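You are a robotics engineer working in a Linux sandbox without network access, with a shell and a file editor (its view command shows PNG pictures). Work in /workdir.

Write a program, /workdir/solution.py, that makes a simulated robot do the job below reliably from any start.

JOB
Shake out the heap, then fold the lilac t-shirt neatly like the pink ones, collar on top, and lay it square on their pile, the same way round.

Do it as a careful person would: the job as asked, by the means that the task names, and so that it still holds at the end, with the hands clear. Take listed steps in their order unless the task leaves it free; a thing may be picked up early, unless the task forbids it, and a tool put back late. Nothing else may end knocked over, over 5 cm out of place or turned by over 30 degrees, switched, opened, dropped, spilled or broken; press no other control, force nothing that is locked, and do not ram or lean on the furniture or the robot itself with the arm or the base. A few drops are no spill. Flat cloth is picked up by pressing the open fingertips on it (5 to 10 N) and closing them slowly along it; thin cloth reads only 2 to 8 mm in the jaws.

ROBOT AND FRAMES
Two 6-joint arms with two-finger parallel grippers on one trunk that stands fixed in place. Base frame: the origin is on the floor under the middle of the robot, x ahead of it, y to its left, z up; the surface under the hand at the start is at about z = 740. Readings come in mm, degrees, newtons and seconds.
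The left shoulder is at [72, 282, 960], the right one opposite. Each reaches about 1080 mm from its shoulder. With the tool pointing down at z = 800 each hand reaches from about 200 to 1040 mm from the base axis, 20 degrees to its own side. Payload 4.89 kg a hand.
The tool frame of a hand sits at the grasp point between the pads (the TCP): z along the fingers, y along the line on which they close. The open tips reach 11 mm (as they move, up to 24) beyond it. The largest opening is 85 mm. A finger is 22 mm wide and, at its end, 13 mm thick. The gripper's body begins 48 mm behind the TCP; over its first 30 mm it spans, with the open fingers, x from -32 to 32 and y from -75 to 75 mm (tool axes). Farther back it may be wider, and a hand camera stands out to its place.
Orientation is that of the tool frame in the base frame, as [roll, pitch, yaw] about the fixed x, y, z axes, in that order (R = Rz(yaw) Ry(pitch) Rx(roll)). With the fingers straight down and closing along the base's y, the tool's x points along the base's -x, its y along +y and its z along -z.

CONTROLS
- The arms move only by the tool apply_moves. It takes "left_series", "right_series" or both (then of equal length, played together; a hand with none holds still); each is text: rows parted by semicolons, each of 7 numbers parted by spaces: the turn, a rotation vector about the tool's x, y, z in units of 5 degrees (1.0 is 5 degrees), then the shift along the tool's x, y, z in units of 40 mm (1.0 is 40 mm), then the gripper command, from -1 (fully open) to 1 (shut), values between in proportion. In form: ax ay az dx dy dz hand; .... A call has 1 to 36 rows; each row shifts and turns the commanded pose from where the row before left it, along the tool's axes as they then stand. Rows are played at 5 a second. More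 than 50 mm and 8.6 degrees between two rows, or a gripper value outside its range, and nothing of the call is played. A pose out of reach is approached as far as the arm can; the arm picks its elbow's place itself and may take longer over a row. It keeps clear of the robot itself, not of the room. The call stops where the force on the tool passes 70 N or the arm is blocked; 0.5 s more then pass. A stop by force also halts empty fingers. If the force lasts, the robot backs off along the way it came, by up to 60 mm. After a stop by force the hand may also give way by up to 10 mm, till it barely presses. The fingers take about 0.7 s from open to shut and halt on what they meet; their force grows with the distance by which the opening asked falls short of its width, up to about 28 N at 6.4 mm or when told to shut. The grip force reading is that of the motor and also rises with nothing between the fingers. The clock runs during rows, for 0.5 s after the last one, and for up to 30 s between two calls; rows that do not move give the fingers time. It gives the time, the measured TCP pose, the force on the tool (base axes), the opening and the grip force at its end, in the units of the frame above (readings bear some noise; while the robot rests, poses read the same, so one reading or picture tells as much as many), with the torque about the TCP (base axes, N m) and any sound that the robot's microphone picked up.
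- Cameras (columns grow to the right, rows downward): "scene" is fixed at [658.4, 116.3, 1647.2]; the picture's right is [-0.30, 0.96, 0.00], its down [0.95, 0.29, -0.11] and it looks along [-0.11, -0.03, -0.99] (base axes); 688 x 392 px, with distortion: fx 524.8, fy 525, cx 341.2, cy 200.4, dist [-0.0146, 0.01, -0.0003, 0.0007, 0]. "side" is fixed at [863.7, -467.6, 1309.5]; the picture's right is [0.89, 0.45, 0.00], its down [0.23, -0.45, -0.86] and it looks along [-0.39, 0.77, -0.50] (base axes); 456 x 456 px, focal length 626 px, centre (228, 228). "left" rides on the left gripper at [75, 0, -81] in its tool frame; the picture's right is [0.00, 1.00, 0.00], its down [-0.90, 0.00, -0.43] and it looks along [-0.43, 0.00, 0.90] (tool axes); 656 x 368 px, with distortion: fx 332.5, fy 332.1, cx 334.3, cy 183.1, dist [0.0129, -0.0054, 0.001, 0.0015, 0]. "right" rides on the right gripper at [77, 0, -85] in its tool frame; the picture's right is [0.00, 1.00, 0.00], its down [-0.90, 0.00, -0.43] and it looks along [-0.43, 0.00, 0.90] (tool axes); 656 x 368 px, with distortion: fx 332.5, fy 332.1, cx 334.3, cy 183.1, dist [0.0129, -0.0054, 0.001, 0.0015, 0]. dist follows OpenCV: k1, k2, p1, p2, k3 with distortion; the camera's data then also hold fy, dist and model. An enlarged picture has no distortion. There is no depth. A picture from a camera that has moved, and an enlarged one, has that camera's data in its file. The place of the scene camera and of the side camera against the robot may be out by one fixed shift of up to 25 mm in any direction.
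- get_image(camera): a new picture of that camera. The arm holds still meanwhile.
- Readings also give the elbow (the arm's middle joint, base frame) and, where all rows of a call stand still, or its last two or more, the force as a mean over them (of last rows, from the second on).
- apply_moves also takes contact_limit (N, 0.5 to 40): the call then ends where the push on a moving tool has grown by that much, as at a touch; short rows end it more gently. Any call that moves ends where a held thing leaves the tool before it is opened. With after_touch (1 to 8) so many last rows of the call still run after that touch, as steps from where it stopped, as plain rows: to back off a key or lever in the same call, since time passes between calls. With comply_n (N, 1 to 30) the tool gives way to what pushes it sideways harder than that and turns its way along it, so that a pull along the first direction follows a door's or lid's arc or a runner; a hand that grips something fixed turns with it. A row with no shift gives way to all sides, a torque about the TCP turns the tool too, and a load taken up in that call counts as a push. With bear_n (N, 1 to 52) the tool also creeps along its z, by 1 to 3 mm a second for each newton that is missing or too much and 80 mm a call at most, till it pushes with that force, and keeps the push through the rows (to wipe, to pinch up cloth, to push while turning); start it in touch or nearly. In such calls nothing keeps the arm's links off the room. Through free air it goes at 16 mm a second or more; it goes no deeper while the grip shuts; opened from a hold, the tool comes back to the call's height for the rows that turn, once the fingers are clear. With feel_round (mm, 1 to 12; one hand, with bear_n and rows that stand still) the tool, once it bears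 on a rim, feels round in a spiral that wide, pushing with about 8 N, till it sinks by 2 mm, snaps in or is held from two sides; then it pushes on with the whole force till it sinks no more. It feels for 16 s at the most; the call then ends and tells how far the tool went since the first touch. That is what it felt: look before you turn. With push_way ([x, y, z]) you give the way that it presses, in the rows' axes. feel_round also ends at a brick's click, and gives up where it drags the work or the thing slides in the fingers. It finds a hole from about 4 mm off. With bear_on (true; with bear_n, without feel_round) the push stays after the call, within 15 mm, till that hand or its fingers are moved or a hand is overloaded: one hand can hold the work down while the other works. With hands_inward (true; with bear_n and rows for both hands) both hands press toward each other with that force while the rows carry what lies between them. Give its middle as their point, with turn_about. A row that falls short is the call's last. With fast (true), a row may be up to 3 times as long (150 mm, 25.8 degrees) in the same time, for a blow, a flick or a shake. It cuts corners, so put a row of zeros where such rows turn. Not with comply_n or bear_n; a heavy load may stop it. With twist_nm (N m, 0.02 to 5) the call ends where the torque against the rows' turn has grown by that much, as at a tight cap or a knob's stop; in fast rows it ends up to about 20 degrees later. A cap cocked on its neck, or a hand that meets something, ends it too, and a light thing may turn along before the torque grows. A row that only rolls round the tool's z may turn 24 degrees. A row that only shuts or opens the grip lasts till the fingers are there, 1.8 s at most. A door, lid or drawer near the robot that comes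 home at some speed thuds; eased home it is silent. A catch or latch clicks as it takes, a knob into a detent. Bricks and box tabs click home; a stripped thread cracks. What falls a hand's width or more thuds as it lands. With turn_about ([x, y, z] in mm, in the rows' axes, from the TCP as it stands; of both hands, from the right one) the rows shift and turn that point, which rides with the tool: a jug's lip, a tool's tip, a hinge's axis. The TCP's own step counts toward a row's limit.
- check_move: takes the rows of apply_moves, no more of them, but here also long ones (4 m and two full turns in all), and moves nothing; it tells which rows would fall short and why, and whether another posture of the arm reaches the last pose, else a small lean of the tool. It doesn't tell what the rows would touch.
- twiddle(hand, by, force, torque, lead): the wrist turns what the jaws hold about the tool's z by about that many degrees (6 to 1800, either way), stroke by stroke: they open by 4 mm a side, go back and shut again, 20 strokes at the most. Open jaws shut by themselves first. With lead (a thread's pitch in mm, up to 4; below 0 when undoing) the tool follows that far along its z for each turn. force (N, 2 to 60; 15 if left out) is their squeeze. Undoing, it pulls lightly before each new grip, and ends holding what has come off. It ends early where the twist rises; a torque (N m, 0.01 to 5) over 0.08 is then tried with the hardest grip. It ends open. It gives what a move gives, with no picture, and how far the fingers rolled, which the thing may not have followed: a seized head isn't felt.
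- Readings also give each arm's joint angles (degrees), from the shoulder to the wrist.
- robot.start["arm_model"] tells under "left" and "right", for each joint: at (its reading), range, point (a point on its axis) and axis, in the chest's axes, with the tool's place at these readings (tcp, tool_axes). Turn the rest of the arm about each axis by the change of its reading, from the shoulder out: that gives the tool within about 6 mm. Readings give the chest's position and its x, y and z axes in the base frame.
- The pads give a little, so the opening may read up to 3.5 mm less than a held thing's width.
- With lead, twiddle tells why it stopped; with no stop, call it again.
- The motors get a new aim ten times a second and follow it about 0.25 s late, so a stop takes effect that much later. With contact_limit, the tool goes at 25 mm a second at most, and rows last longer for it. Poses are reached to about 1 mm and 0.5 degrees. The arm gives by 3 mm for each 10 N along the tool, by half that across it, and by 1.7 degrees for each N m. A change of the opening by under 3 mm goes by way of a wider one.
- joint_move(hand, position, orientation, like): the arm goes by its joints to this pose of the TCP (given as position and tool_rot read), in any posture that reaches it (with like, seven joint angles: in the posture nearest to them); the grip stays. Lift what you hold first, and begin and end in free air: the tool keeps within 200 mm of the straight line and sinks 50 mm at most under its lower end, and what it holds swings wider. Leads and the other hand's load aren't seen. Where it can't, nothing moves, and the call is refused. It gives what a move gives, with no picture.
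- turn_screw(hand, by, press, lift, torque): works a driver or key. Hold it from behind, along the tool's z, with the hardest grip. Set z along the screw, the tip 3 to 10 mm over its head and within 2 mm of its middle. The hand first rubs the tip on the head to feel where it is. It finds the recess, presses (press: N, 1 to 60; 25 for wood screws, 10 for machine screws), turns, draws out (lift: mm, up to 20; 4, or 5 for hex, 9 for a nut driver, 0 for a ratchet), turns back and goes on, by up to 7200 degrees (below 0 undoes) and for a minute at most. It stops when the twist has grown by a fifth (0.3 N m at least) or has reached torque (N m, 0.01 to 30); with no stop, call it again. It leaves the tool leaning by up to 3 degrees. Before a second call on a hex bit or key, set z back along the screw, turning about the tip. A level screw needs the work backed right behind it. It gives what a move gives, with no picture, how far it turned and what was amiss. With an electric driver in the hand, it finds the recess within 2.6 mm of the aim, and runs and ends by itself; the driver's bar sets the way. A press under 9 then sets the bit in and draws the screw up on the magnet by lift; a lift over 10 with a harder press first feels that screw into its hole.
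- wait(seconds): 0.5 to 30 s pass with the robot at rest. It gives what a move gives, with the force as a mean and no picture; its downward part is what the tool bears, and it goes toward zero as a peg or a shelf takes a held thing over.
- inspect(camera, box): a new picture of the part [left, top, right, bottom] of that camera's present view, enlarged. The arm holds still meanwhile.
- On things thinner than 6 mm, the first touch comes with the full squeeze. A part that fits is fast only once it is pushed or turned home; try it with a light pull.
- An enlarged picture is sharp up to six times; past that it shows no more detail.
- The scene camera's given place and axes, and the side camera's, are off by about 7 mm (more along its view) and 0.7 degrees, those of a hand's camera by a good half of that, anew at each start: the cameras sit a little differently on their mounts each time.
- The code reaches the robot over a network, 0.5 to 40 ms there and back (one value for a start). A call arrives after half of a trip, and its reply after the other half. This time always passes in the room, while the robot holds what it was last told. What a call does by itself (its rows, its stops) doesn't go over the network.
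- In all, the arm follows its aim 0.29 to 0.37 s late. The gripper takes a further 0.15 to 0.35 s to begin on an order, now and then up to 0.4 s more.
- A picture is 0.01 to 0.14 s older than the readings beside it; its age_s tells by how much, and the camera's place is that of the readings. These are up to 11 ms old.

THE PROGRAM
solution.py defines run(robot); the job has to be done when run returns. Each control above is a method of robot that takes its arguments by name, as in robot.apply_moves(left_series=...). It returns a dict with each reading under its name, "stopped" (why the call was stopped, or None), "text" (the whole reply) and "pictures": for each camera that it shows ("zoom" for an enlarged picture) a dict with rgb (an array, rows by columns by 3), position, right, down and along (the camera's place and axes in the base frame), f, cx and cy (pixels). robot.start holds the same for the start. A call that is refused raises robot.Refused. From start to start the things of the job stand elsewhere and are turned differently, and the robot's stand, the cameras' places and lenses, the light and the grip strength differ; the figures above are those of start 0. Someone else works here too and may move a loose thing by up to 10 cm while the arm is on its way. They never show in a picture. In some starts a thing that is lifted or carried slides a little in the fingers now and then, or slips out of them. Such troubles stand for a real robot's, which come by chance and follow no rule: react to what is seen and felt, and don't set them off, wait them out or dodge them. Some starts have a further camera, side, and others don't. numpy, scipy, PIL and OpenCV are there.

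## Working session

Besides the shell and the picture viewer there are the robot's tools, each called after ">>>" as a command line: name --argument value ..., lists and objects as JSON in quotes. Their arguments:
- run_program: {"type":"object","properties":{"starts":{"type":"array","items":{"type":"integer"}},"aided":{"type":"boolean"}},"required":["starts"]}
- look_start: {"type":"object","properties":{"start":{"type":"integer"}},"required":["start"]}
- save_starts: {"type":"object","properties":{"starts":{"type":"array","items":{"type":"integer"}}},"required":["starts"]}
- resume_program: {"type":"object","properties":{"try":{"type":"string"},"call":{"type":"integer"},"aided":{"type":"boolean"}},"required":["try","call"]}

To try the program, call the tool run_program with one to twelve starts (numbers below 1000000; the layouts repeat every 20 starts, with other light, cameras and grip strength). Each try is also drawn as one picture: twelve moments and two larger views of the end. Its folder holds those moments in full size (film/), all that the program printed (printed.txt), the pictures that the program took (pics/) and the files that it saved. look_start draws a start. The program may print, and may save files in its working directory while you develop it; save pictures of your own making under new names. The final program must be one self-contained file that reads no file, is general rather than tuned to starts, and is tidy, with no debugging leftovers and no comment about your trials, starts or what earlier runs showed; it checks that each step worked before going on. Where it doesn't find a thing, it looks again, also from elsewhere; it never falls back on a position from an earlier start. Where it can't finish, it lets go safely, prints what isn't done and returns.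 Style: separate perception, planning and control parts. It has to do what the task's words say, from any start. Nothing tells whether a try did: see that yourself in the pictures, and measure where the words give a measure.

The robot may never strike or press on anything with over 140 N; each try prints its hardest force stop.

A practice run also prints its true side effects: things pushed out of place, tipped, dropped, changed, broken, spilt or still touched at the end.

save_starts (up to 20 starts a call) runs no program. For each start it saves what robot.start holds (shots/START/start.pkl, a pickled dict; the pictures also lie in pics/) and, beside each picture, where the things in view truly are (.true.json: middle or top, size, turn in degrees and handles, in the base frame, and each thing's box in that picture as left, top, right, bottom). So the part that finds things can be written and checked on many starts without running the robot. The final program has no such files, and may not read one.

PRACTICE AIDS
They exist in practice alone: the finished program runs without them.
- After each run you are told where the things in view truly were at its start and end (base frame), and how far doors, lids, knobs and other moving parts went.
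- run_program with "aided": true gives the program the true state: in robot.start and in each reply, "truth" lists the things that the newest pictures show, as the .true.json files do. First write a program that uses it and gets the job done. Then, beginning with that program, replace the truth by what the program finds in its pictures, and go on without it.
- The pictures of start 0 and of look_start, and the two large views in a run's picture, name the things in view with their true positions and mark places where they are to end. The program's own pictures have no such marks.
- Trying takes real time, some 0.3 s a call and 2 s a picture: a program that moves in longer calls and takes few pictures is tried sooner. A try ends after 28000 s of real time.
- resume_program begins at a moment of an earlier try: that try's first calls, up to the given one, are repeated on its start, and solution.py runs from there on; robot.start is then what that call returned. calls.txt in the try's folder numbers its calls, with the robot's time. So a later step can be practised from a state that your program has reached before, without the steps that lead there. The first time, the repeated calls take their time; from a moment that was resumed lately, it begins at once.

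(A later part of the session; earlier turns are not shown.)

View /workdir/tmp/z.png

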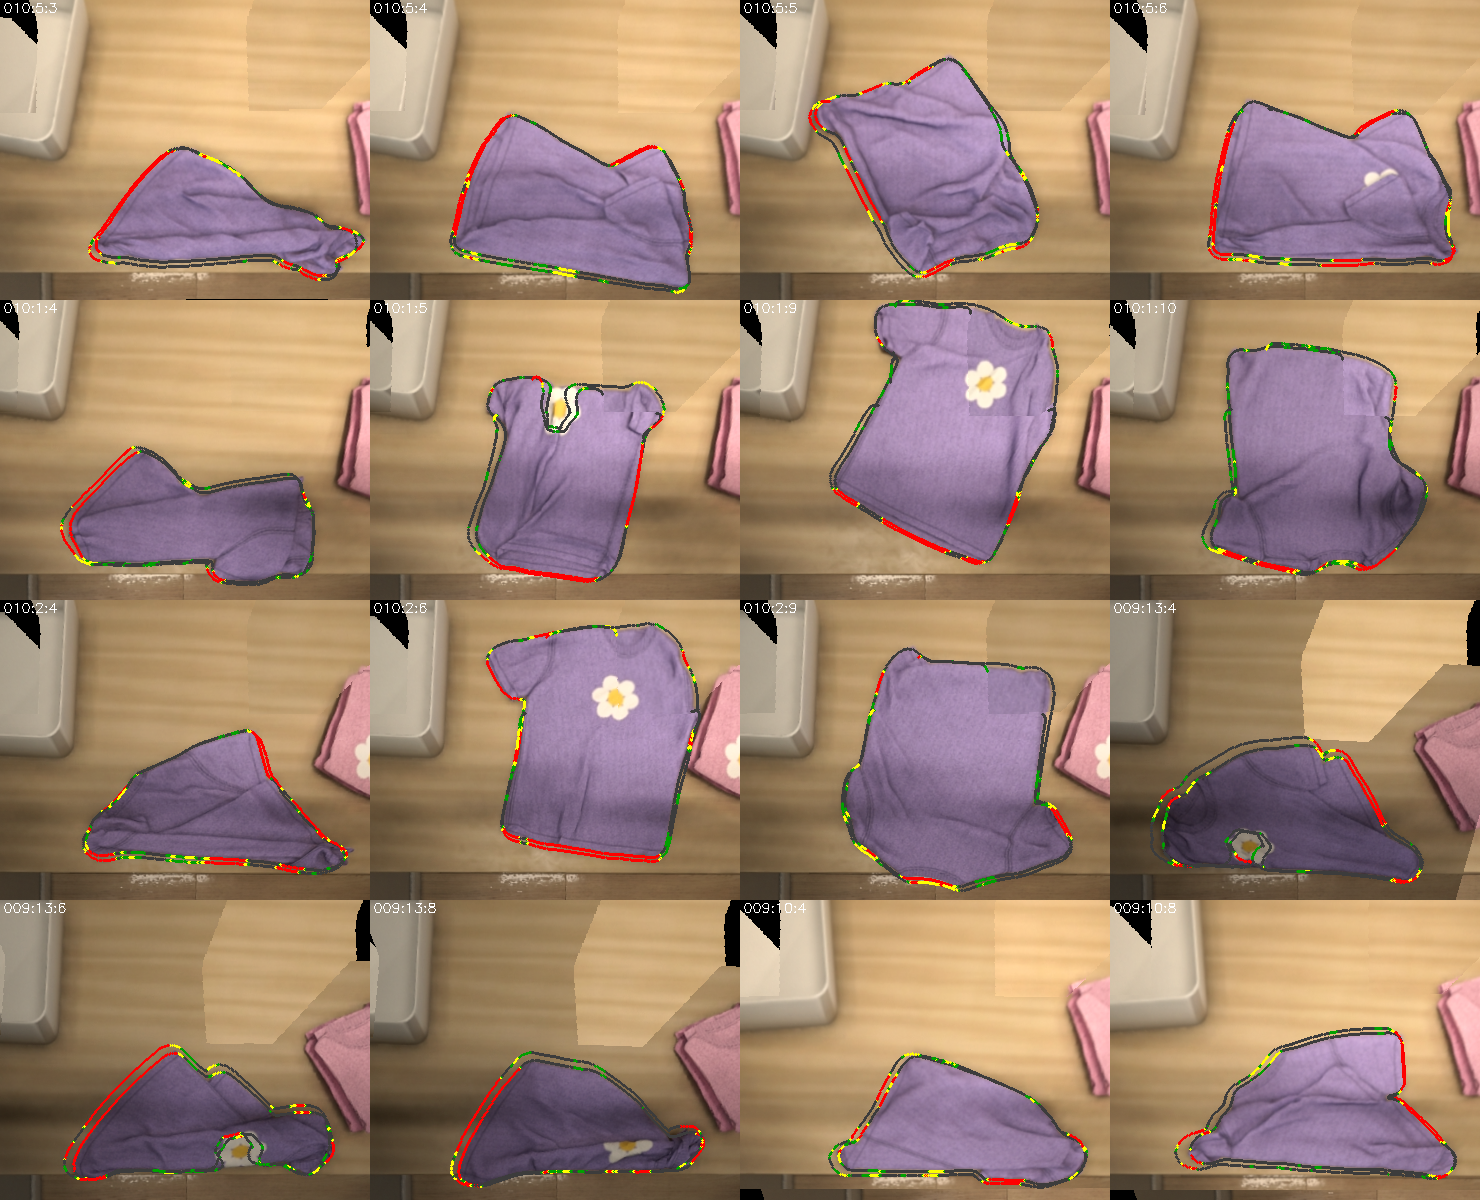

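```bash
cd /workdir && ls && wc -l src/* dev/* && cat build.sh
```

```text
build.sh
dev
pics
runs
shots
solution.py
src
start0
tmp
   137 src/a_head.py
   205 src/b_see.py
   174 src/c_shirt.py
   244 src/d_plan.py
   136 src/d_plan2.py
   152 src/e_control.py
   307 src/f_job.py
    54 dev/base0.py
    31 dev/debug.py
    15 dev/e1.py
    25 dev/e2.py
    95 dev/job0.py
    24 dev/kin0.py
   109 dev/lib.py
    11 dev/mkroom.py
    82 dev/mock.py
     2 dev/mockall.sh
    18 dev/mont.py
    11 dev/rooms.py
     7 dev/seq.py
     7 dev/surv.py
    40 dev/vis0.py
    43 dev/wrap.py
     9 dev/x1.py
   121 dev/x2.py
    20 dev/x3.py
    21 dev/x4.py
     6 dev/zoom.py
  2106 total
#!/bin/sh
# usage: build.sh [dev files...]
cd /workdir; cat src/*.py "$@" > solution.py; python3 -c "import ast;ast.parse(open('solution.py').read())" && wc -l solution.py
```

```bash
cd /workdir && cat src/a_head.py src/b_see.py
```

```text
"""Shake out the lilac t-shirt, fold it like the pink ones and lay it on their pile.

Lengths are in mm and angles in degrees, in the robot's base frame.
Parts: geometry, perception, planning, control, and the job itself.
"""
import itertools
import re
from dataclasses import dataclass, field, replace

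import cv2
import numpy as np
from scipy import ndimage
from scipy.spatial.transform import Rotation

HANDS = ("left", "right")
OTHER = {"left": "right", "right": "left"}
OUTWARD = {"left": 1.0, "right": -1.0}
UP = np.array([0.0, 0.0, 1.0])
TABLE_Z = 740.0
FULL_OPENING = 85.0
TIP = 24.0


class Trouble(Exception):
    """A step did not work; the job may look again and go on."""


class Unreachable(Trouble):
    """No way was found for the arms; nothing has moved."""


# --------------------------------------------------------------------------
# Geometry
# --------------------------------------------------------------------------

def unit(v):
    v = np.asarray(v, float)
    return v / max(np.linalg.norm(v), 1e-9)


def heading(v):
    return float(np.degrees(np.arctan2(v[1], v[0])))


def direction(angle):
    return np.array([np.cos(np.radians(angle)), np.sin(np.radians(angle))])


def left_of(v):
    return np.array([-v[1], v[0]])


def wrap(angle, period=360.0):
    return (angle + period / 2) % period - period / 2


def at(xy, height):
    """The point at this height over the table."""
    return np.array([xy[0], xy[1], TABLE_Z + height])


def distance(a, b):
    return float(np.linalg.norm(np.asarray(a, float) - b))


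def tool_rotation(yaw, lean):
    """Fingers down, turned by yaw, then leaning by the level vector lean (degrees)."""
    yaw, lean = np.atleast_1d(yaw), np.atleast_2d(lean)
    tilt = np.radians(np.c_[lean[:, 1], -lean[:, 0], np.zeros(len(lean))])
    spin = np.radians(np.c_[np.zeros((len(yaw), 2)), yaw])
    return Rotation.from_rotvec(tilt) * Rotation.from_rotvec(spin) * Rotation.from_rotvec([0, np.pi, 0])


def yaw_and_lean(rotation):
    fingers = rotation.apply(UP)
    lean = unit(fingers[:2]) * np.degrees(np.arccos(np.clip(-fingers[2], -1, 1)))
    spin = tool_rotation(0.0, lean)[0].inv() * rotation
    return -float(np.degrees(spin.as_rotvec()[2])), lean


@dataclass
class Frame:
    """A place and a heading on the table. Its coordinates are along the heading and to the left of it."""
    centre: np.ndarray
    angle: float

    def axes(self):
        along = direction(self.angle)
        return np.array([along, left_of(along)])

    def local(self, xy):
        return (np.asarray(xy, float)[..., :2] - self.centre) @ self.axes().T

    def world(self, local):
        return self.centre + np.asarray(local, float) @ self.axes()

    def point(self, along, across):
        return self.world([along, across])


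@dataclass
class Box(Frame):
    """An upright box on the table; its length runs along the angle."""
    length: float
    width: float
    height: float

    def level_gap(self, xy):
        out = np.abs(self.local(xy)) - [self.length / 2, self.width / 2]
        return np.linalg.norm(np.maximum(out, 0), axis=-1) + np.minimum(out.max(-1), 0)

    def gap(self, points):
        side, above = self.level_gap(points), points[..., 2] - TABLE_Z - self.height
        return np.hypot(np.maximum(side, 0), np.maximum(above, 0)) + np.minimum(np.maximum(side, above), 0)


@dataclass
class Room:
    """The table's near edge, the wall on its left, and what stands on it."""
    edge: float = 300.0
    wall: float = 580.0
    pile: Box = None
    basket: Box = None

    def boxes(self):
        return [box for box in (self.pile, self.basket) if box is not None]

    def free(self, xy):
        """How far these places on the table are from anything in the way."""
        xy = np.asarray(xy, float)
        gaps = [xy[..., 0] - self.edge, self.wall - xy[..., 1]]
        return np.min(gaps + [box.level_gap(xy) for box in self.boxes()], axis=0)

    def surface(self, xy):
        """The height of what cloth lies on at this place."""
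        return self.pile.height if self.pile.level_gap(xy) < 20 else 0.0


# --------------------------------------------------------------------------
# Perception: pictures seen from above
# --------------------------------------------------------------------------

CELL = 2.0
MAP_X, MAP_Y = np.meshgrid(np.arange(200.0, 1300.0, CELL), np.arange(-700.0, 800.0, CELL), indexing="ij")
MAP_ORIGIN = np.array([MAP_X[0, 0], MAP_Y[0, 0]])
MAP_XY = np.stack([MAP_X, MAP_Y], -1)
WOOD = np.array([1.22, 1.0, 0.72])
PILE_HEIGHT = 41.0


def cells(xy):
    return (np.asarray(xy, float) - MAP_ORIGIN) / CELL


def places(mask):
    return np.argwhere(mask) * CELL + MAP_ORIGIN


def sample(image, xy, order=1):
    rows, columns = np.moveaxis(cells(xy), -1, 0)
    return ndimage.map_coordinates(image, [rows, columns], order=order, mode="nearest")


def disc(radius):
    size = 2 * int(round(radius / CELL)) + 1
    return cv2.getStructuringElement(cv2.MORPH_ELLIPSE, (size, size))


def morph(mask, operation, radius):
    return cv2.morphologyEx(mask.astype(np.uint8), operation, disc(radius)) > 0


def largest(mask):
    count, labels, stats, _ = cv2.connectedComponentsWithStats(mask.astype(np.uint8))
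    return labels == 1 + np.argmax(stats[1:, cv2.CC_STAT_AREA]) if count > 1 else np.zeros_like(mask, bool)


def area(mask):
    return float(mask.sum()) * CELL ** 2


def project(picture, points):
    rays = points - picture["position"]
    depth = np.maximum(rays @ picture["along"], 1.0)
    x, y = rays @ picture["right"] / depth, rays @ picture["down"] / depth
    if picture.get("dist") is not None:
        k1, k2, p1, p2, k3 = picture["dist"]
        r2 = np.minimum(x * x + y * y, 3.0)
        gain = 1 + r2 * (k1 + r2 * (k2 + r2 * k3))
        x, y = x * gain + 2 * p1 * x * y + p2 * (r2 + 2 * x * x), y * gain + p1 * (r2 + 2 * y * y) + 2 * p2 * x * y
    return picture["cx"] + picture["f"] * x, picture["cy"] + picture.get("fy", picture["f"]) * y


def finger_mask(picture, reading, side):
    """The pixels of a hand camera's picture that its own fingers may hide."""
    frame = Rotation.from_euler("xyz", reading[side + "_tool_rot"], degrees=True)
    half = reading[side + "_opening"] / 2
    mask = np.zeros(picture["rgb"].shape[:2], np.uint8)
    tip = TIP - 13 * (half / 42.5) ** 3
    for sign in (1, -1):
        for low, high, thick, wide in ((-32, tip + 4, 18, 15), (-60, tip - 42, 40, 24)):
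            corners = [[x, sign * y, z] for x in (-wide, wide) for y in (half - 4, half + thick) for z in (low, high)]
            pixels = np.stack(project(picture, frame.apply(corners) + reading[side + "_position"]), -1)
            cv2.fillConvexPoly(mask, cv2.convexHull(np.clip(pixels, -3000, 3000).astype(np.int32)), 1)
    near = cv2.dilate(mask, np.ones((41, 41), np.uint8)) > 0
    dark = cv2.dilate((near & (picture["rgb"].max(-1) < 45)).astype(np.uint8), np.ones((9, 9), np.uint8))
    return (cv2.dilate(mask, np.ones((9, 9), np.uint8)) | dark) > 0


@dataclass
class View:
    """A picture with the pixels that the robot's own fingers hide, and its colour balance."""
    picture: dict
    hidden: np.ndarray
    balance: np.ndarray = field(default_factory=lambda: np.ones(3))

    def from_above(self, height):
        """Colours on the level at this height over the table, and where they are seen."""
        points = np.dstack([MAP_XY, np.full(MAP_X.shape, TABLE_Z + height)])
        u, v = (a.astype(np.float32) for a in project(self.picture, points))
        colours = cv2.remap(self.picture["rgb"], u, v, cv2.INTER_LINEAR).astype(np.float32)
        clear = np.pad(~self.hidden[2:-2, 2:-2], 2).astype(np.uint8)
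        return colours * self.balance.astype(np.float32), cv2.remap(clear, u, v, cv2.INTER_NEAREST) > 0


def tints(colours):
    """Red and blue against green, as logarithms, and the brightness."""
    smooth = cv2.GaussianBlur(colours, (0, 0), 0.8) + 4
    return np.log(smooth[..., 0] / smooth[..., 1]), np.log(smooth[..., 2] / smooth[..., 1]), smooth.mean(-1)


def colour_balance(view):
    """Gains that give the table top, the commonest bright warm colour, a set tint."""
    colours, seen = replace(view, balance=np.ones(3)).from_above(0)
    red, blue, light = tints(colours)
    top = seen & (MAP_X > 520) & (MAP_X < 1000) & (MAP_Y < 560) & (red - blue > 0.12) & (blue < -0.05) & (light > 50)
    if top.sum() < 2000:
        return np.ones(3)
    return WOOD / np.exp([np.median(red[top]), 0, np.median(blue[top])])


def is_lilac(colours):
    red, blue, light = tints(colours)
    return (blue > 0.10) & (blue - red > -0.04) & (red > 0.0) & (light > 14)


def is_pink(colours):
    red, blue, light = tints(colours)
    return (red > 0.22) & (blue > -0.08) & (red - blue > 0.12) & (light > 35)


def is_grey(colours):
    red, blue, light = tints(colours)
    return (blue > -0.2) & (blue < 0.06) & (red < 0.17) & (red > -0.08) & (light > 45)


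def agreed(views, height, test):
    """Where every view that sees the place finds the test true, and where any view sees."""
    yes, known = np.ones(MAP_X.shape, bool), np.zeros(MAP_X.shape, bool)
    for view in views:
        colours, seen = view.from_above(height)
        yes &= test(colours) | ~seen
        known |= seen
    return yes & known, known


# --------------------------------------------------------------------------
# Perception: the room
# --------------------------------------------------------------------------

def line_steps(views, measure, region, axis, spans, least):
    """For each view and each map line that is seen over a least length: the step in a measure across it."""
    found = []
    for view in views:
        colours, seen = view.from_above(0)
        values = np.where(seen & region, measure(colours), np.nan)
        steps = np.mean([np.roll(values, -k, axis) - np.roll(values, k, axis) for k in spans], axis=0)
        enough = np.isfinite(steps).sum(1 - axis) * CELL > least
        step = np.full(len(enough), np.nan)
        step[enough] = np.nanmedian(np.compress(enough, steps, axis), 1 - axis)
        found.append(step)
    return np.array(found)


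def find_edge(views):
    """The table's near edge: the farthest sharp line that runs right across the pictures."""
    steps = line_steps(views, lambda c: np.log(tints(c)[2]), (MAP_X < 640) & (np.abs(MAP_Y) < 550), 0, (2,), 400)
    found = []
    for step in np.nan_to_num(np.abs(steps)):
        sharp = np.flatnonzero((step > 0.16) & (step == ndimage.maximum_filter1d(step, 7)))
        found += [MAP_ORIGIN[0] + CELL * sharp[-1]] if len(sharp) else []
    agreeing = [x for x in found if sum(abs(x - other) < 20 for other in found) > 1]
    return float(np.median(agreeing)) if agreeing else None


def find_wall(views, edge):
    strip = (MAP_X > edge + 15) & (MAP_X < edge + 200) & (MAP_Y > 450)
    steps = line_steps(views, lambda c: tints(c)[1] - 0.3 * np.log(tints(c)[2]), strip, 1, (2, 4, 6), 80)
    rise = ndimage.uniform_filter1d(np.nan_to_num(np.fmin.reduce(steps)), 3)
    return MAP_ORIGIN[1] + CELL * rise.argmax() if rise.max() > 0.06 else None


def bounding_box(mask, height):
    centre, (length, width), angle = cv2.minAreaRect(places(mask).astype(np.float32))
    return Box(np.array(centre), angle, length, width, height)


def find_basket(views, room):
    height = 100.0
    grey, _ = agreed(views, height, is_grey)
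    on_table = (MAP_X > room.edge + 60) & (MAP_X < room.edge + 760) & (MAP_Y < room.wall - 12)
    blob = largest(morph(morph(grey & on_table, cv2.MORPH_CLOSE, 6), cv2.MORPH_OPEN, 30))
    return bounding_box(blob, height) if area(blob) > 15000 else None


def pink_patch(views):
    pink, known = agreed(views, PILE_HEIGHT - 2, is_pink)
    return largest(morph(pink, cv2.MORPH_OPEN, 6)), known


def find_pile(views):
    """The top pink shirt, if it is wholly in sight; its angle points from the print to the collar."""
    pink, known = pink_patch(views)
    if area(pink) < 25000:
        return None
    whole = ndimage.binary_fill_holes(morph(pink, cv2.MORPH_CLOSE, 20))
    flower = largest(morph(whole & ~pink, cv2.MORPH_OPEN, 10))
    if area(flower) < 2000 or (morph(whole, cv2.MORPH_DILATE, 4) & ~known).sum() > 40:
        return None
    points = places(whole)
    centre = points.mean(0)
    rough = heading(centre - places(flower).mean(0))
    angles = rough + np.arange(-30, 30.1, 0.5)

    def extent(angle):
        local = Frame(centre, angle).local(points[::3])
        return np.percentile(local, [2, 98], axis=0)
    angle = min(angles, key=lambda a: np.prod(np.diff(extent(a), axis=0)))
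    low, high = extent(angle)
    length, width = (high - low) / 0.95
    return Box(Frame(centre, angle).point(*(low + high) / 2), float(wrap(angle)), length, width, PILE_HEIGHT)
```

```bash
cd /workdir && cat src/c_shirt.py
```

```text
# --------------------------------------------------------------------------
# Perception: the shirt
# --------------------------------------------------------------------------

# The flat shirt's landmarks: how far down from the neck, and how far out from the middle.
NECK, SHOULDER, CUFF_TOP, CUFF_LOW, ARMPIT, HEM = (np.array(p, float) for p in (
    (0, 55), (38, 152), (117, 266), (207, 208), (195, 172), (465, 174)))
NAPE = np.array([14.0, 0.0])
SIDES = (1, -1)


def mirrored(points, side):
    return np.asarray(points, float) * [1, side]


@dataclass
class Pattern:
    """Points along a part of the shirt's rim, with their outward normals."""
    points: np.ndarray
    normals: np.ndarray

    @classmethod
    def along(cls, corners, sides=SIDES):
        """From corners on the left half, listed from the neck to the hem."""
        points, normals = [], []
        for a, b in zip(corners, corners[1:]):
            count = max(int(distance(a, b) / 12), 1)
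            points += [a + (k + 0.5) / count * (np.asarray(b) - a) for k in range(count)]
            normals += [left_of(unit(np.asarray(b) - a))] * count
        return cls(*(np.vstack([mirrored(part, side) for side in sides]) for part in (points, normals)))

    def __add__(self, other):
        return Pattern(np.vstack([self.points, other.points]), np.vstack([self.normals, other.normals]))


HEM_MIDDLE = HEM * [1, 0]
WHOLE = Pattern.along([NAPE, NECK, SHOULDER, CUFF_TOP, CUFF_LOW, ARMPIT, HEM, HEM_MIDDLE])
TOP_END = Pattern.along([NAPE, NECK, NECK + 0.7 * (SHOULDER - NECK)])
BODY = TOP_END + Pattern.along([ARMPIT + [45, 0], HEM, HEM_MIDDLE])
HEM_END = Pattern.along([HEM - [130, 0], HEM, HEM_MIDDLE])
SLEEVES = {side: Pattern.along([NECK, SHOULDER, CUFF_TOP, CUFF_LOW, ARMPIT], [side]) for side in SIDES}


class Silhouette:
    """The lilac shirt as seen from above."""

    def __init__(self, views, height=6.0):
        votes, count = np.zeros(MAP_X.shape, np.float32), np.zeros(MAP_X.shape, np.float32)
        for view in views:
            colours, seen = view.from_above(height)
            votes += is_lilac(colours) & seen
            count += seen
        lilac = cv2.GaussianBlur(votes / np.maximum(count, 1), (0, 0), 1.5) > 0.5
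        self.mask = ndimage.binary_fill_holes(largest(morph(morph(lilac, cv2.MORPH_CLOSE, 4), cv2.MORPH_OPEN, 4)))
        self.area = area(self.mask)
        if self.area < 4000:
            raise Trouble("the lilac shirt is not in sight")
        self.cut_off = area(morph(self.mask, cv2.MORPH_DILATE, 6) & (count == 0)) > 300
        self.flower = largest(morph(self.mask & ~lilac & (count > 0), cv2.MORPH_OPEN, 4))
        self.middle = places(self.mask).mean(0)
        outside, inside = (cv2.distanceTransform(m.astype(np.uint8), cv2.DIST_L2, 5) for m in (~self.mask, self.mask))
        self.gap = cv2.GaussianBlur(CELL * (outside - inside + self.mask - 0.5), (0, 0), 1.0)
        self.slopes = np.gradient(cv2.GaussianBlur(self.gap, (0, 0), 2.0), CELL)
        rim = max(cv2.findContours(self.mask.astype(np.uint8), cv2.RETR_EXTERNAL, cv2.CHAIN_APPROX_NONE)[0], key=len)
        self.rim = rim[:, 0, ::-1] * CELL + MAP_ORIGIN

    def tips(self, radius=36.0):
        """The rim's convex corners and how full of cloth a disc round each is."""
        kernel = disc(radius).astype(np.float32)
        fullness = sample(cv2.filter2D(self.mask.astype(np.float32), -1, kernel / kernel.sum()), self.rim)
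        fullness = ndimage.gaussian_filter1d(fullness, 2, mode="wrap")
        sharp = (fullness <= ndimage.minimum_filter1d(fullness, 25, mode="wrap")) & (fullness < 0.44)
        return self.rim[sharp], fullness[sharp]

    def extreme(self, way, near=None, within=np.inf):
        """The rim's farthest point in a direction, among those near a place."""
        beyond = 0 if near is None else np.maximum(np.linalg.norm(self.rim - near, axis=1) - within, 0)
        return self.rim[np.argmax(self.rim @ unit(way) - 3 * beyond)]

    def inward(self, point, radius=50.0):
        cloth = places(self.mask)
        return unit(cloth[np.linalg.norm(cloth - point, axis=1) < radius].mean(0) - point)

    def _agreement(self, pattern, centres, angles, slack):
        """For each pose and each of the pattern's points: how well the rim runs there, from 0 to 1."""
        cosine, sine = np.cos(np.radians(angles)), np.sin(np.radians(angles))
        axes = np.array([[cosine, sine], [-sine, cosine]]).transpose(2, 0, 1)
        points, normals = centres[:, None] + pattern.points @ axes, pattern.normals @ axes
        facing = sum(sample(self.slopes[k], points, 0) * normals[..., k] for k in (0, 1))
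        return np.clip((facing - 0.5) / 0.35, 0, 1) / (1 + (sample(self.gap, points) / slack) ** 4)

    def match(self, pattern, frame, slack=9.0):
        return float(self._agreement(pattern, frame.centre[None], np.array([frame.angle]), slack).mean())

    def fit(self, pattern, anchor, spots, angles):
        """The shirt's frame that best lays the pattern on the rim, tried with its anchor on each spot."""
        trials = np.array([[*spot, angle] for spot in spots for angle in angles])
        steps = np.array(list(itertools.product((-1, 0, 1), repeat=3)), float)
        shifted = Pattern(pattern.points - anchor, pattern.normals)

        def scores(poses, slack):
            return self._agreement(shifted, poses[:, :2], poses[:, 2], slack).mean(1)
        results = []
        for pose in trials[np.argsort(-scores(trials, 18.0))[:5]]:
            for size, slack in ((12, 16), (8, 12), (5, 9), (3, 7), (2, 6), (1, 5), (1, 5)):
                nearby = pose + steps * [size, size, size / 3]
                pose = nearby[scores(nearby, slack).argmax()]
            results.append(Frame(Frame(pose[:2], pose[2]).world(-anchor), float(wrap(pose[2]))))
        return max(results, key=lambda frame: self.match(pattern, frame))

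    def fit_near(self, pattern, frame):
        anchor = pattern.points.mean(0)
        spots = [frame.world(anchor + [u, v]) for u in range(-100, 101, 25) for v in range(-100, 101, 25)]
        return self.fit(pattern, anchor, spots, frame.angle + np.arange(-18, 19, 6))

    def reach(self, start, way, limit=260.0):
        """How far the cloth goes on from a place in a direction."""
        lengths = np.arange(0.0, limit, 1.0)
        outside = sample(self.gap, start + lengths[:, None] * unit(way)) > 0
        return float(lengths[outside.argmax()]) if outside.any() else limit

    def strays(self, start, end):
        """How far the rim is, on average, from the straight line between two places."""
        return float(np.abs(sample(self.gap, np.linspace(start, end, 30))).mean())

    def covers(self, frame, along, across):
        """The share of a rectangle, given by its spans in the frame, that is cloth."""
        grid = np.stack(np.meshgrid(np.linspace(*along, 20), np.linspace(*across, 20)), -1)
        return float((sample(self.gap, frame.world(grid)) < 0).mean())


ALL_ANGLES = np.arange(0.0, 360.0, 6.0)


def find_hem(shape):
    """The pose of the shirt's lower part and how surely it lies flat there."""
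    tips = shape.tips()[0]
    frames = [shape.fit(HEM_END, mirrored(HEM, side), tips, ALL_ANGLES) for side in SIDES] if len(tips) else []
    return max(((frame, shape.match(HEM_END, frame, 12.0) * shape.covers(frame, (270, 450), (-160, 160)))
                for frame in frames), key=lambda found: found[1], default=(None, 0.0))


def find_sleeve(shape):
    """The pose of the shirt by one flat sleeve and shoulder, its side, and how sure that is."""
    tips = shape.tips()[0]
    found = []
    for side in SIDES if len(tips) else ():
        frame = shape.fit(SLEEVES[side], mirrored(CUFF_TOP, side), tips, ALL_ANGLES)
        cornered = np.linalg.norm(tips - frame.world(mirrored(CUFF_LOW, side)), axis=1).min() < 22
        body = shape.covers(frame, (70, 240), (40 * side, 150 * side))
        found.append((frame, side, shape.match(SLEEVES[side], frame, 7.0) * body * (1.0 if cornered else 0.7)))
    return max(found, key=lambda entry: entry[2], default=(None, 0, 0.0))


def find_cuffs(shape, frame, side):
    """The tip of the flat sleeve on this side and, if cloth reaches that far, of the other one."""
    cuff = shape.extreme(mirrored([-0.2, 1], side) @ frame.axes(), frame.world(mirrored(CUFF_TOP, side)), 25)
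    local = frame.local(shape.rim)
    beyond = -side * local[:, 1] - 3 * np.maximum(local[:, 0] - 220, 0)
    return [cuff, shape.rim[beyond.argmax()]] if beyond.max() > 110 else [cuff]


def find_free_edge(shape, ends):
    """Of a shirt that hung between two hands: the corner that hung lowest, and the held end most like its hem mate."""
    across = unit(ends["left"] - ends["right"])
    apex = shape.extreme(-left_of(across))
    mates = [shape.extreme(OUTWARD[side] * across, ends[side], 50) for side in HANDS]
    return [apex, min(mates, key=lambda mate: abs(distance(apex, mate) - 330) / 8 + shape.strays(apex, mate))]


def shows_print(shape, frame):
    return area(shape.flower) > 3500 and 110 < frame.local(places(shape.flower).mean(0))[0] < 230
```

```bash
cd /workdir && cat src/d_plan.py src/d_plan2.py
```

```text
# --------------------------------------------------------------------------
# Planning: arms
# --------------------------------------------------------------------------

@dataclass
class Pose:
    """Where the shut fingertips are, how the hand is turned, and the opening asked."""
    tip: np.ndarray
    yaw: float
    lean: np.ndarray = field(default_factory=lambda: np.zeros(2))
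    opening: float = 0.0
    freedom: str = "any"

    def between(self, other, share):
        def mix(a, b):
            return a + share * (np.asarray(b, float) - a)
        return replace(other, tip=mix(self.tip, other.tip), yaw=float(mix(self.yaw, other.yaw)),
                       lean=mix(self.lean, other.lean))

    def raised(self, by, **changes):
        return replace(self, tip=self.tip + by * UP, **changes)

    def rotation(self):
        return tool_rotation(self.yaw, self.lean)[0]


@dataclass
class Grip:
    """A place to pinch: the fingers close along the heading, give or take the leeway."""
    xy: np.ndarray
    closing: float
    leeway: float = 0.0
    height: float = 0.0
    opening: float = 40.0
    force: float = 6.0
    roll: float = 0.0


class Arm:
    """Kinematics of one arm, and a hull of spheres round its links."""
    UPPER, FORE, INSET, WRIST, HAND = 425.0, 392.0, 134.0, 100.0, 242.0
    RADII = np.array([62, 62, 70, 72, 64] + [50] * 4 + [48] * 3 + [46] * 5 + [42, 28, 28, 32, 26, 17, 17, 12, 12], float)
    FINGERS = 4

    def __init__(self, side, start):
        self.out = OUTWARD[side]
        self.base = np.add(start["chest position"], start["arm_model"][side]["point"][0])

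    def bearing(self, xy):
        """The heading of the arm's plane when the hand is over this place."""
        reach = np.asarray(xy[:2]) - self.base[:2]
        return heading(reach) + self.out * np.degrees(np.arcsin(min(self.INSET / np.linalg.norm(reach), 1)))

    def posture(self, tips, yaws, leans, openings):
        """For each pose: how strained the joints are (0 is at ease), and the hull's centres."""
        frames = tool_rotation(yaws, leans).as_matrix()
        x, y, z = frames[..., 0], frames[..., 1], frames[..., 2]
        tcp = tips - TIP * z
        centre = tcp - self.HAND * z
        reach = centre - self.base
        radius = np.maximum(np.hypot(reach[:, 0], reach[:, 1]), self.INSET + 1)
        turn = np.arctan2(reach[:, 1], reach[:, 0]) + self.out * np.arcsin(self.INSET / radius)
        ahead = np.c_[np.cos(turn), np.sin(turn), np.zeros(len(turn))]
        axis = np.cross(UP, ahead)
        link = np.cross(z, axis)
        link /= np.maximum(np.linalg.norm(link, axis=1, keepdims=True), 1e-6)
        wrist = reach - self.WRIST * link
        u, v = np.sum(wrist * ahead, 1), wrist[:, 2]
        span = np.hypot(u, v)
        cosine = (span ** 2 + self.UPPER ** 2 - self.FORE ** 2) / (2 * self.UPPER * span)
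        shoulder = np.arctan2(u, v) - np.arccos(np.clip(cosine, -1, 1))
        elbow = self.base + self.UPPER * (np.sin(shoulder)[:, None] * ahead + np.cos(shoulder)[:, None] * UP)
        wrist = self.base + u[:, None] * ahead + v[:, None] * UP
        fore = wrist - elbow
        pitch = np.degrees(np.arctan2(np.sum(fore * ahead, 1), fore[:, 2])
                           - np.arctan2(np.sum(link * ahead, 1), link[:, 2])) + 90
        swing = np.degrees(np.arcsin(np.clip(np.sum(z * axis, 1), -1, 1)))
        roll = np.degrees(np.arctan2(np.sum(np.cross(-link, x) * z, 1), -np.sum(link * x, 1)))
        expected = np.degrees(turn) - yaws
        roll = expected + wrap(roll - expected)
        strain = np.max([(span - 780) / 30, (330 - span) / 60, (np.abs(swing) - 50) / 18, (np.abs(roll) - 155) / 15,
                         (pitch - 195) / 20, (15 - pitch) / 20, (260 - radius) / 50], axis=0)
        inward = -self.out * axis
        hull = [self.base + 138 * inward + share * (elbow - self.base) for share in (0.25, 0.5, 0.75)]
        hull += [elbow + 150 * inward, elbow + 20 * inward]
        hull += [elbow + 7 * inward + share * fore for share in (0.2, 0.4, 0.6, 0.8)]
        hull += [wrist + step * inward for step in (-10, 65, 134)]
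        hull += [centre - 115 * link, centre - 50 * link, centre - 28 * z, centre + 40 * z, centre + 105 * z]
        half = np.reshape(openings, (-1, 1)) / 2
        hull += [tcp - 85 * z] + [tcp - 60 * z + sign * (34 + half / 3) * y for sign in (1, -1)]
        hull += [tcp - 88 * z + 80 * x, tcp - 85 * z - 48 * x]
        hull += [tcp + ahead * z + sign * (half + out) * y for ahead, out in ((-18, 10), (12, 5)) for sign in (1, -1)]
        return np.maximum(strain, 0), np.stack(hull, 1)


class Planner:
    """Picks the hands' lean along given ways so that the arms reach and stay clear."""
    LEANS = np.array([[0.0, 0.0]] + [size * direction(angle) for size in (10, 20, 30, 40, 52, 64, 76)
                                     for angle in range(0, 360, 20)])
    PITCHES = np.array([0.0, 8, -8, 16, -16, 24, -24, 32, -32, 40, -40])
    LIMIT = 1.0

    def __init__(self, start, room):
        self.arms = {side: Arm(side, start) for side in HANDS}
        self.room = room
        self.caution = 0.0

    def _options(self, pose):
        if pose.freedom == "none":
            return np.array([pose.lean], float)
        return np.vstack([pose.lean, self.LEANS])

    def _room_risk(self, hull):
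        radii, room = Arm.RADII, self.room
        finger = np.arange(len(radii)) >= len(radii) - Arm.FINGERS
        sill = np.where(hull[..., 0] < 350, 45, 0)
        risk = [(70 - (room.wall - sill - hull[..., 1] - radii)) / 50,
                (60 - (room.edge + 800 - hull[..., 0] - radii)) / 40]
        over_table = np.hypot(np.maximum(room.edge - hull[..., 0], 0), np.maximum(hull[..., 2] - TABLE_Z, 0))
        risk.append(np.where(finger, 0, (14 - (over_table - radii)) / 12))
        if room.pile is not None:
            risk.append((12 - (room.pile.gap(hull + 20 * finger[:, None] * UP) - radii)) / 14)
        if room.basket is not None:
            risk.append((32 - (room.basket.gap(hull) - radii)) / 22)
        return np.maximum(np.max(risk, axis=(0, 2)), 0)

    def _arm_risk(self, hull, other):
        """The risk that the arms meet, for hulls that broadcast against each other."""
        hull, other = hull.astype(np.float32), other.astype(np.float32)
        squares = (np.sum(hull ** 2, -1)[..., :, None] + np.sum(other ** 2, -1)[..., None, :]
                   - 2 * hull @ np.swapaxes(other, -1, -2))
        gaps = np.sqrt(np.maximum(squares, 0)) - (Arm.RADII[:, None] + Arm.RADII).astype(np.float32)
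        return np.maximum((55 + self.caution - gaps.min((-1, -2))) / 38, 0)

    @staticmethod
    def _price(risk):
        return 6 * risk ** 2 + 40 * np.maximum(risk - 0.7, 0)

    def _choose_leans(self, side, way, others):
        """Cheapest sequence of leans, by dynamic programming; the first pose stays."""
        total, before, back, options = np.zeros(1), np.array([way[0].lean]), [], []
        for pose, other in zip(way[1:], others[1:]):
            leans = self._options(pose)
            count = len(leans)
            strain, hull = self.arms[side].posture(np.tile(pose.tip, (count, 1)), np.full(count, pose.yaw), leans,
                                                   pose.opening)
            risk = np.maximum(strain, self._room_risk(hull))
            if other is not None:
                risk = np.maximum(risk, self._arm_risk(hull, other))
            cost = self._price(risk) + np.sum((leans - pose.lean) ** 2, 1) / 40 ** 2
            steps = total + np.sum((leans[:, None] - before) ** 2, -1) / 22 ** 2
            back.append(steps.argmin(1))
            options.append(leans)
            total, before = steps.min(1) + cost, leans
        pick, chosen = int(total.argmin()), []
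        for pose, leans, source in zip(way[:0:-1], options[::-1], back[::-1]):
            chosen.append(replace(pose, lean=leans[pick]))
            pick = source[pick]
        return [way[0]] + chosen[::-1]

    def _hull(self, side, way):
        return self.arms[side].posture(np.array([p.tip for p in way]), np.array([p.yaw for p in way]),
                                       np.array([p.lean for p in way]), np.array([p.opening for p in way]))

    def plan(self, now, goals):
        """Ways of equal length for both hands through their goals, and the worst risk on them."""
        count = len(next(iter(goals.values())))
        ways = {side: [now[side]] for side in HANDS}
        for index in range(count):
            last = {side: ways[side][-1] for side in HANDS}
            ends = {side: goals[side][index] if side in goals else replace(now[side], freedom="none") for side in HANDS}
            parts = max(int(np.ceil(max(distance(ends[s].tip, last[s].tip) / 130, abs(ends[s].yaw - last[s].yaw) / 45, 1)))
                        for s in HANDS)
            for side in HANDS:
                still = ends[side].freedom == "none" and distance(ends[side].tip, last[side].tip) < 1
                ways[side] += [replace(last[side].between(ends[side], k / parts), freedom="none" if still else "any")
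                               for k in range(1, parts)] + [ends[side]]
        chosen = {side: ways[side] if side not in goals else None for side in HANDS}
        order = list(goals)
        for side in order + order[:len(order) - 1]:
            other = chosen[OTHER[side]]
            others = [None] * len(ways[side]) if other is None else self._hull(OTHER[side], other)[1]
            chosen[side] = self._choose_leans(side, ways[side], others)
        return chosen, self.rate(chosen, order)

    def rate(self, ways, moving):
        """The worst risk on the ways; a way may start from a tight spot if it gets no tighter."""
        present = self._risk({side: [way[0]] * 2 for side, way in ways.items()}, moving)
        return self._risk(ways, moving) / max(1.0, present + 0.1)

    def _risk(self, ways, moving):
        fine = {side: [a.between(b, share) for a, b in zip(way, way[1:]) for share in (0.5, 1.0)]
                for side, way in ways.items()}
        postures = {side: self._hull(side, fine[side]) for side in HANDS}
        risks = [self._arm_risk(postures["left"][1], postures["right"][1])]
        for side in moving:
            risks += [postures[side][0], self._room_risk(postures[side][1])]
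        return float(np.max(risks))

    def _stances(self, side, grip):
        """The hand's possible poses on a grip, with their costs and hulls. Both fingertips stay level."""
        bearing = self.arms[side].bearing(grip.xy)
        poses, costs = [], []
        for deviation, half_turn in itertools.product(np.unique(np.linspace(-1, 1, 7) * grip.leeway), (0, 180)):
            yaw = bearing + wrap(grip.closing + deviation + half_turn - 90 - bearing)
            for pitch in self.PITCHES:
                lowest_edge = 10 * np.sin(np.radians(abs(pitch)))
                xy = grip.xy + np.clip(pitch / 2, -8, 8) * direction(yaw)
                lean = pitch * direction(yaw) + grip.roll * direction(grip.closing)
                poses.append(Pose(at(xy, grip.height + lowest_edge), yaw, lean, grip.opening, "none"))
                costs.append((pitch / 35) ** 2 + (deviation / 45) ** 2 + ((yaw - bearing) / 110) ** 2)
        strain, hull = self._hull(side, poses)
        risks = np.maximum(strain, self._room_risk(hull))
        best = np.argsort(np.add(costs, self._price(risks)))[:60]
        return [poses[i] for i in best], np.add(costs, self._price(risks))[best], risks[best], hull[best]

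    def _stance_sets(self, grips):
        """For each combination of yaws the cheapest poses of the gripping hands, with cost and risk."""
        poses, costs, risks, hulls = zip(*(self._stances(side, grip) for side, grip in grips.items()))
        cost, risk = costs[0], risks[0]
        if len(grips) == 2:
            clash = self._arm_risk(hulls[0][:, None], hulls[1])
            cost = costs[0][:, None] + costs[1] + self._price(clash)
            risk = np.maximum(np.maximum.outer(*risks), clash)
        sets = {}
        for index in zip(*np.unravel_index(np.argsort(cost, axis=None)[:1500], cost.shape)):
            chosen = {side: options[i] for side, options, i in zip(grips, poses, index)}
            sets.setdefault(tuple(pose.yaw for pose in chosen.values()), (cost[index], risk[index], chosen, grips))
        return list(sets.values())

    def choose_grips(self, choices, idle, afterwards):
        """Of several sets of grips, the one that suits the arms best, there and on the ways afterwards."""
        sets = sorted((entry for grips in choices for entry in self._stance_sets(grips)), key=lambda entry: entry[0])
        rated = []
        for cost, risk, poses, grips in [entry for entry in sets if entry[1] <= self.LIMIT][:8]:
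            if rated and cost > min(rated, key=lambda entry: entry[0])[0]:
                break
            later = self.plan({**idle, **poses}, afterwards(poses, grips))[1]
            if later <= self.LIMIT:
                rated.append((cost + self._price(later) / 2, poses, grips))
        if not rated:
            raise Unreachable("the arms cannot get at the cloth there")
        return min(rated, key=lambda entry: entry[0])[1:]


# --------------------------------------------------------------------------
# Planning: what to do with the cloth
# --------------------------------------------------------------------------

FOLD_LINE = 104.0
BUNDLE_LENGTH = 238.0
HEM_GRIP = HEM - [16, 14]
CROSSWISE = -75.0


def choose_lane(room):
    """The frame in which the flat shirt, collar towards the robot, has most room to be folded."""
    best, best_score = None, -np.inf
    necks = np.stack(np.meshgrid(room.edge + np.arange(-20.0, 45, 10),
                                 room.pile.centre[1] + np.arange(250.0, 650, 5)), -1).reshape(-1, 2)
    for angle in np.arange(-20.0, 10.1, 2.5):
        def placed(points):
            return necks[:, None] + Frame(np.zeros(2), angle).world(points)
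        rim = placed(WHOLE.points[::2])
        cuffs = placed([[150, 255], [150, -255]])
        gaps = [room.basket.level_gap(rim) - 5, room.pile.level_gap(rim), room.wall - 200 - rim[..., 1],
                room.basket.level_gap(placed([HEM_GRIP])) - 78, room.pile.level_gap(placed([[450, -195]])) - 10,
                room.pile.level_gap(cuffs) - 10, cuffs[..., 0] - room.edge - 30]
        score = (np.minimum(np.min([gap.min(1) for gap in gaps], axis=0), 30) - 0.25 * abs(angle)
                 + 0.1 * (necks[:, 0] - room.edge) - 0.4 * np.maximum(necks[:, 0] - 450, 0))
        if score.max() > best_score:
            best, best_score = Frame(necks[score.argmax()], angle), score.max()
    return best


def held(pose, xy, height, turn=0.0, lean=(0.0, 0.0)):
    """A pose on the way of a hand that holds cloth; the planner may change its lean."""
    return Pose(at(xy, height), pose.yaw + turn, np.array(lean, float), 0.0)


def width_of(poses):
    return distance(poses["left"].tip[:2], poses["right"].tip[:2])


def pair_way(poses, stations):
    """Ways for two hands that carry the shirt. A station is a frame between them, their height and distance."""
    facing = heading(poses["left"].tip - poses["right"].tip) - 90
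    return {side: [held(pose, frame.point(0, OUTWARD[side] * width / 2), height, wrap(frame.angle - facing))
                   for frame, height, width in stations] for side, pose in poses.items()}


def joined(*parts):
    return {side: [pose for part in parts for pose in part[side]] for side in parts[0]}


def eased(ways, arms):
    """The ways with no wrist turned far; the cloth twists a little instead."""
    def ease(side, pose):
        bearing = arms[side].bearing(pose.tip)
        return replace(pose, yaw=float(np.clip(pose.yaw, bearing - 100, bearing + 100)))
    return {side: [ease(side, pose) for pose in way] for side, way in ways.items()}


def lift_off(poses, towards, height=170.0):
    """The first station: up from the table, and a part of the way to a place."""
    middle = (poses["left"].tip + poses["right"].tip)[:2] / 2
    return (Frame(middle + 0.25 * (towards - middle), heading(poses["left"].tip - poses["right"].tip) - 90),
            height, 0.9 * width_of(poses))


def hang_by_one(pose, room):
    """The left hand lifts the shirt clear, then trails it out to the left."""
    top = np.array([room.edge + 290, room.wall - 690])
    end = np.array([room.edge + 70, room.wall - 215])
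    up = [held(pose, pose.tip[:2] + 0.3 * (top - pose.tip[:2]), 230), held(pose, top, 610)]
    down = [held(pose, top, 570), held(pose, top + 0.62 * (end - top), 270), held(pose, end, 14)]
    return {"left": up}, {"left": down}


def hang_by_two(poses, lane, drop):
    """Both hands lift the shirt, spread between them, till it hangs clear."""
    station = Frame(lane.point(270, 0), lane.angle / 2)
    return pair_way(poses, [lift_off(poses, station.centre), (station, drop + 90, width_of(poses))])


def trail_lengthwise(poses, lane, room, drop):
    """Both hands lay the hanging shirt down towards the robot, so that its lowest part lies flat."""
    width = width_of(poses)
    start, end = lane.point(390, -20), lane.point(room.edge + 55 - lane.centre[0], -20)
    return pair_way(poses, [(Frame(start, lane.angle), drop + 35, width), (Frame(end, lane.angle / 2), 14, width)])


def trail_crosswise(poses, room, drop):
    """The same to the left, so that the hem points at the robot and either hand can take either corner."""
    width = width_of(poses)
    hem = Frame(np.array([room.edge + 215, room.pile.centre[1] + 260]), CROSSWISE)
    end = Frame(np.array([room.edge + 190, min(hem.centre[1] + 290, room.wall - 400)]), CROSSWISE + 20)
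    return pair_way(poses, [(Frame(hem.point(35, 0), hem.angle), drop + 35, width),
                            (Frame(end.centre, hem.angle), drop - 270, min(width, 400)), (end, 40, min(width, 290))])


def hang_by_hem(poses, lane, from_table=True):
    station = (Frame(lane.point(130, 0), lane.angle), 545, width_of(poses))
    return pair_way(poses, [lift_off(poses, lane.point(150, 0))] * from_table + [station])


def trail_by_hem(poses, lane):
    """Both hands lay the hanging shirt in the lane, collar first."""
    stations = ((-25, 490), (40, 400), (HEM_GRIP[0] - 40, 36), (HEM_GRIP[0], 8))
    return pair_way(poses, [(Frame(lane.point(along, 0), lane.angle), height, width_of(poses)) for along, height in stations])


def ends_of(ways):
    return {side: way[-1] for side, way in ways.items()}


def fold_arc(pose, start, end, landing):
    """A hand's way from one place on the table over to another, turning the cloth over."""
    radius = distance(start, end) / 2
    way = []
    for angle in (40, 90, 140, 180):
        share = (1 - np.cos(np.radians(angle))) / 2
        height = 4 + 0.8 * radius * np.sin(np.radians(angle)) + (landing - 4) * np.sqrt(share)
        lean = (1 - share) * pose.lean + 40 * share * unit(start - end)
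        way.append(held(pose, pose.tip[:2] + share * (end - pose.tip[:2]), height, 0.0, lean))
    return way


def lay_on_pile(pose, bundle, pile, bite):
    """The right hand lifts the bundle by its fold and lays it on the pile, which turns it collar up."""
    turn = wrap(pile.angle - bundle.angle)
    end = -BUNDLE_LENGTH / 2 + bite
    hang = BUNDLE_LENGTH - bite
    start = pose.tip[:2]
    up = [held(pose, start - 50 * direction(bundle.angle), 110), held(pose, start - 130 * direction(bundle.angle), hang + 60),
          held(pose, pile.point(end + hang + 25, 0), pile.height + hang + 45, turn)]
    down = [held(pose, pile.point(end + along, 0), pile.height + height, turn, lean * direction(pile.angle))
            for along, height, lean in ((hang + 25, hang + 12, 0), (hang / 2 + 10, hang / 2 + 5, 25), (0, 20, 50))]
    return {"right": up}, {"right": down}
```

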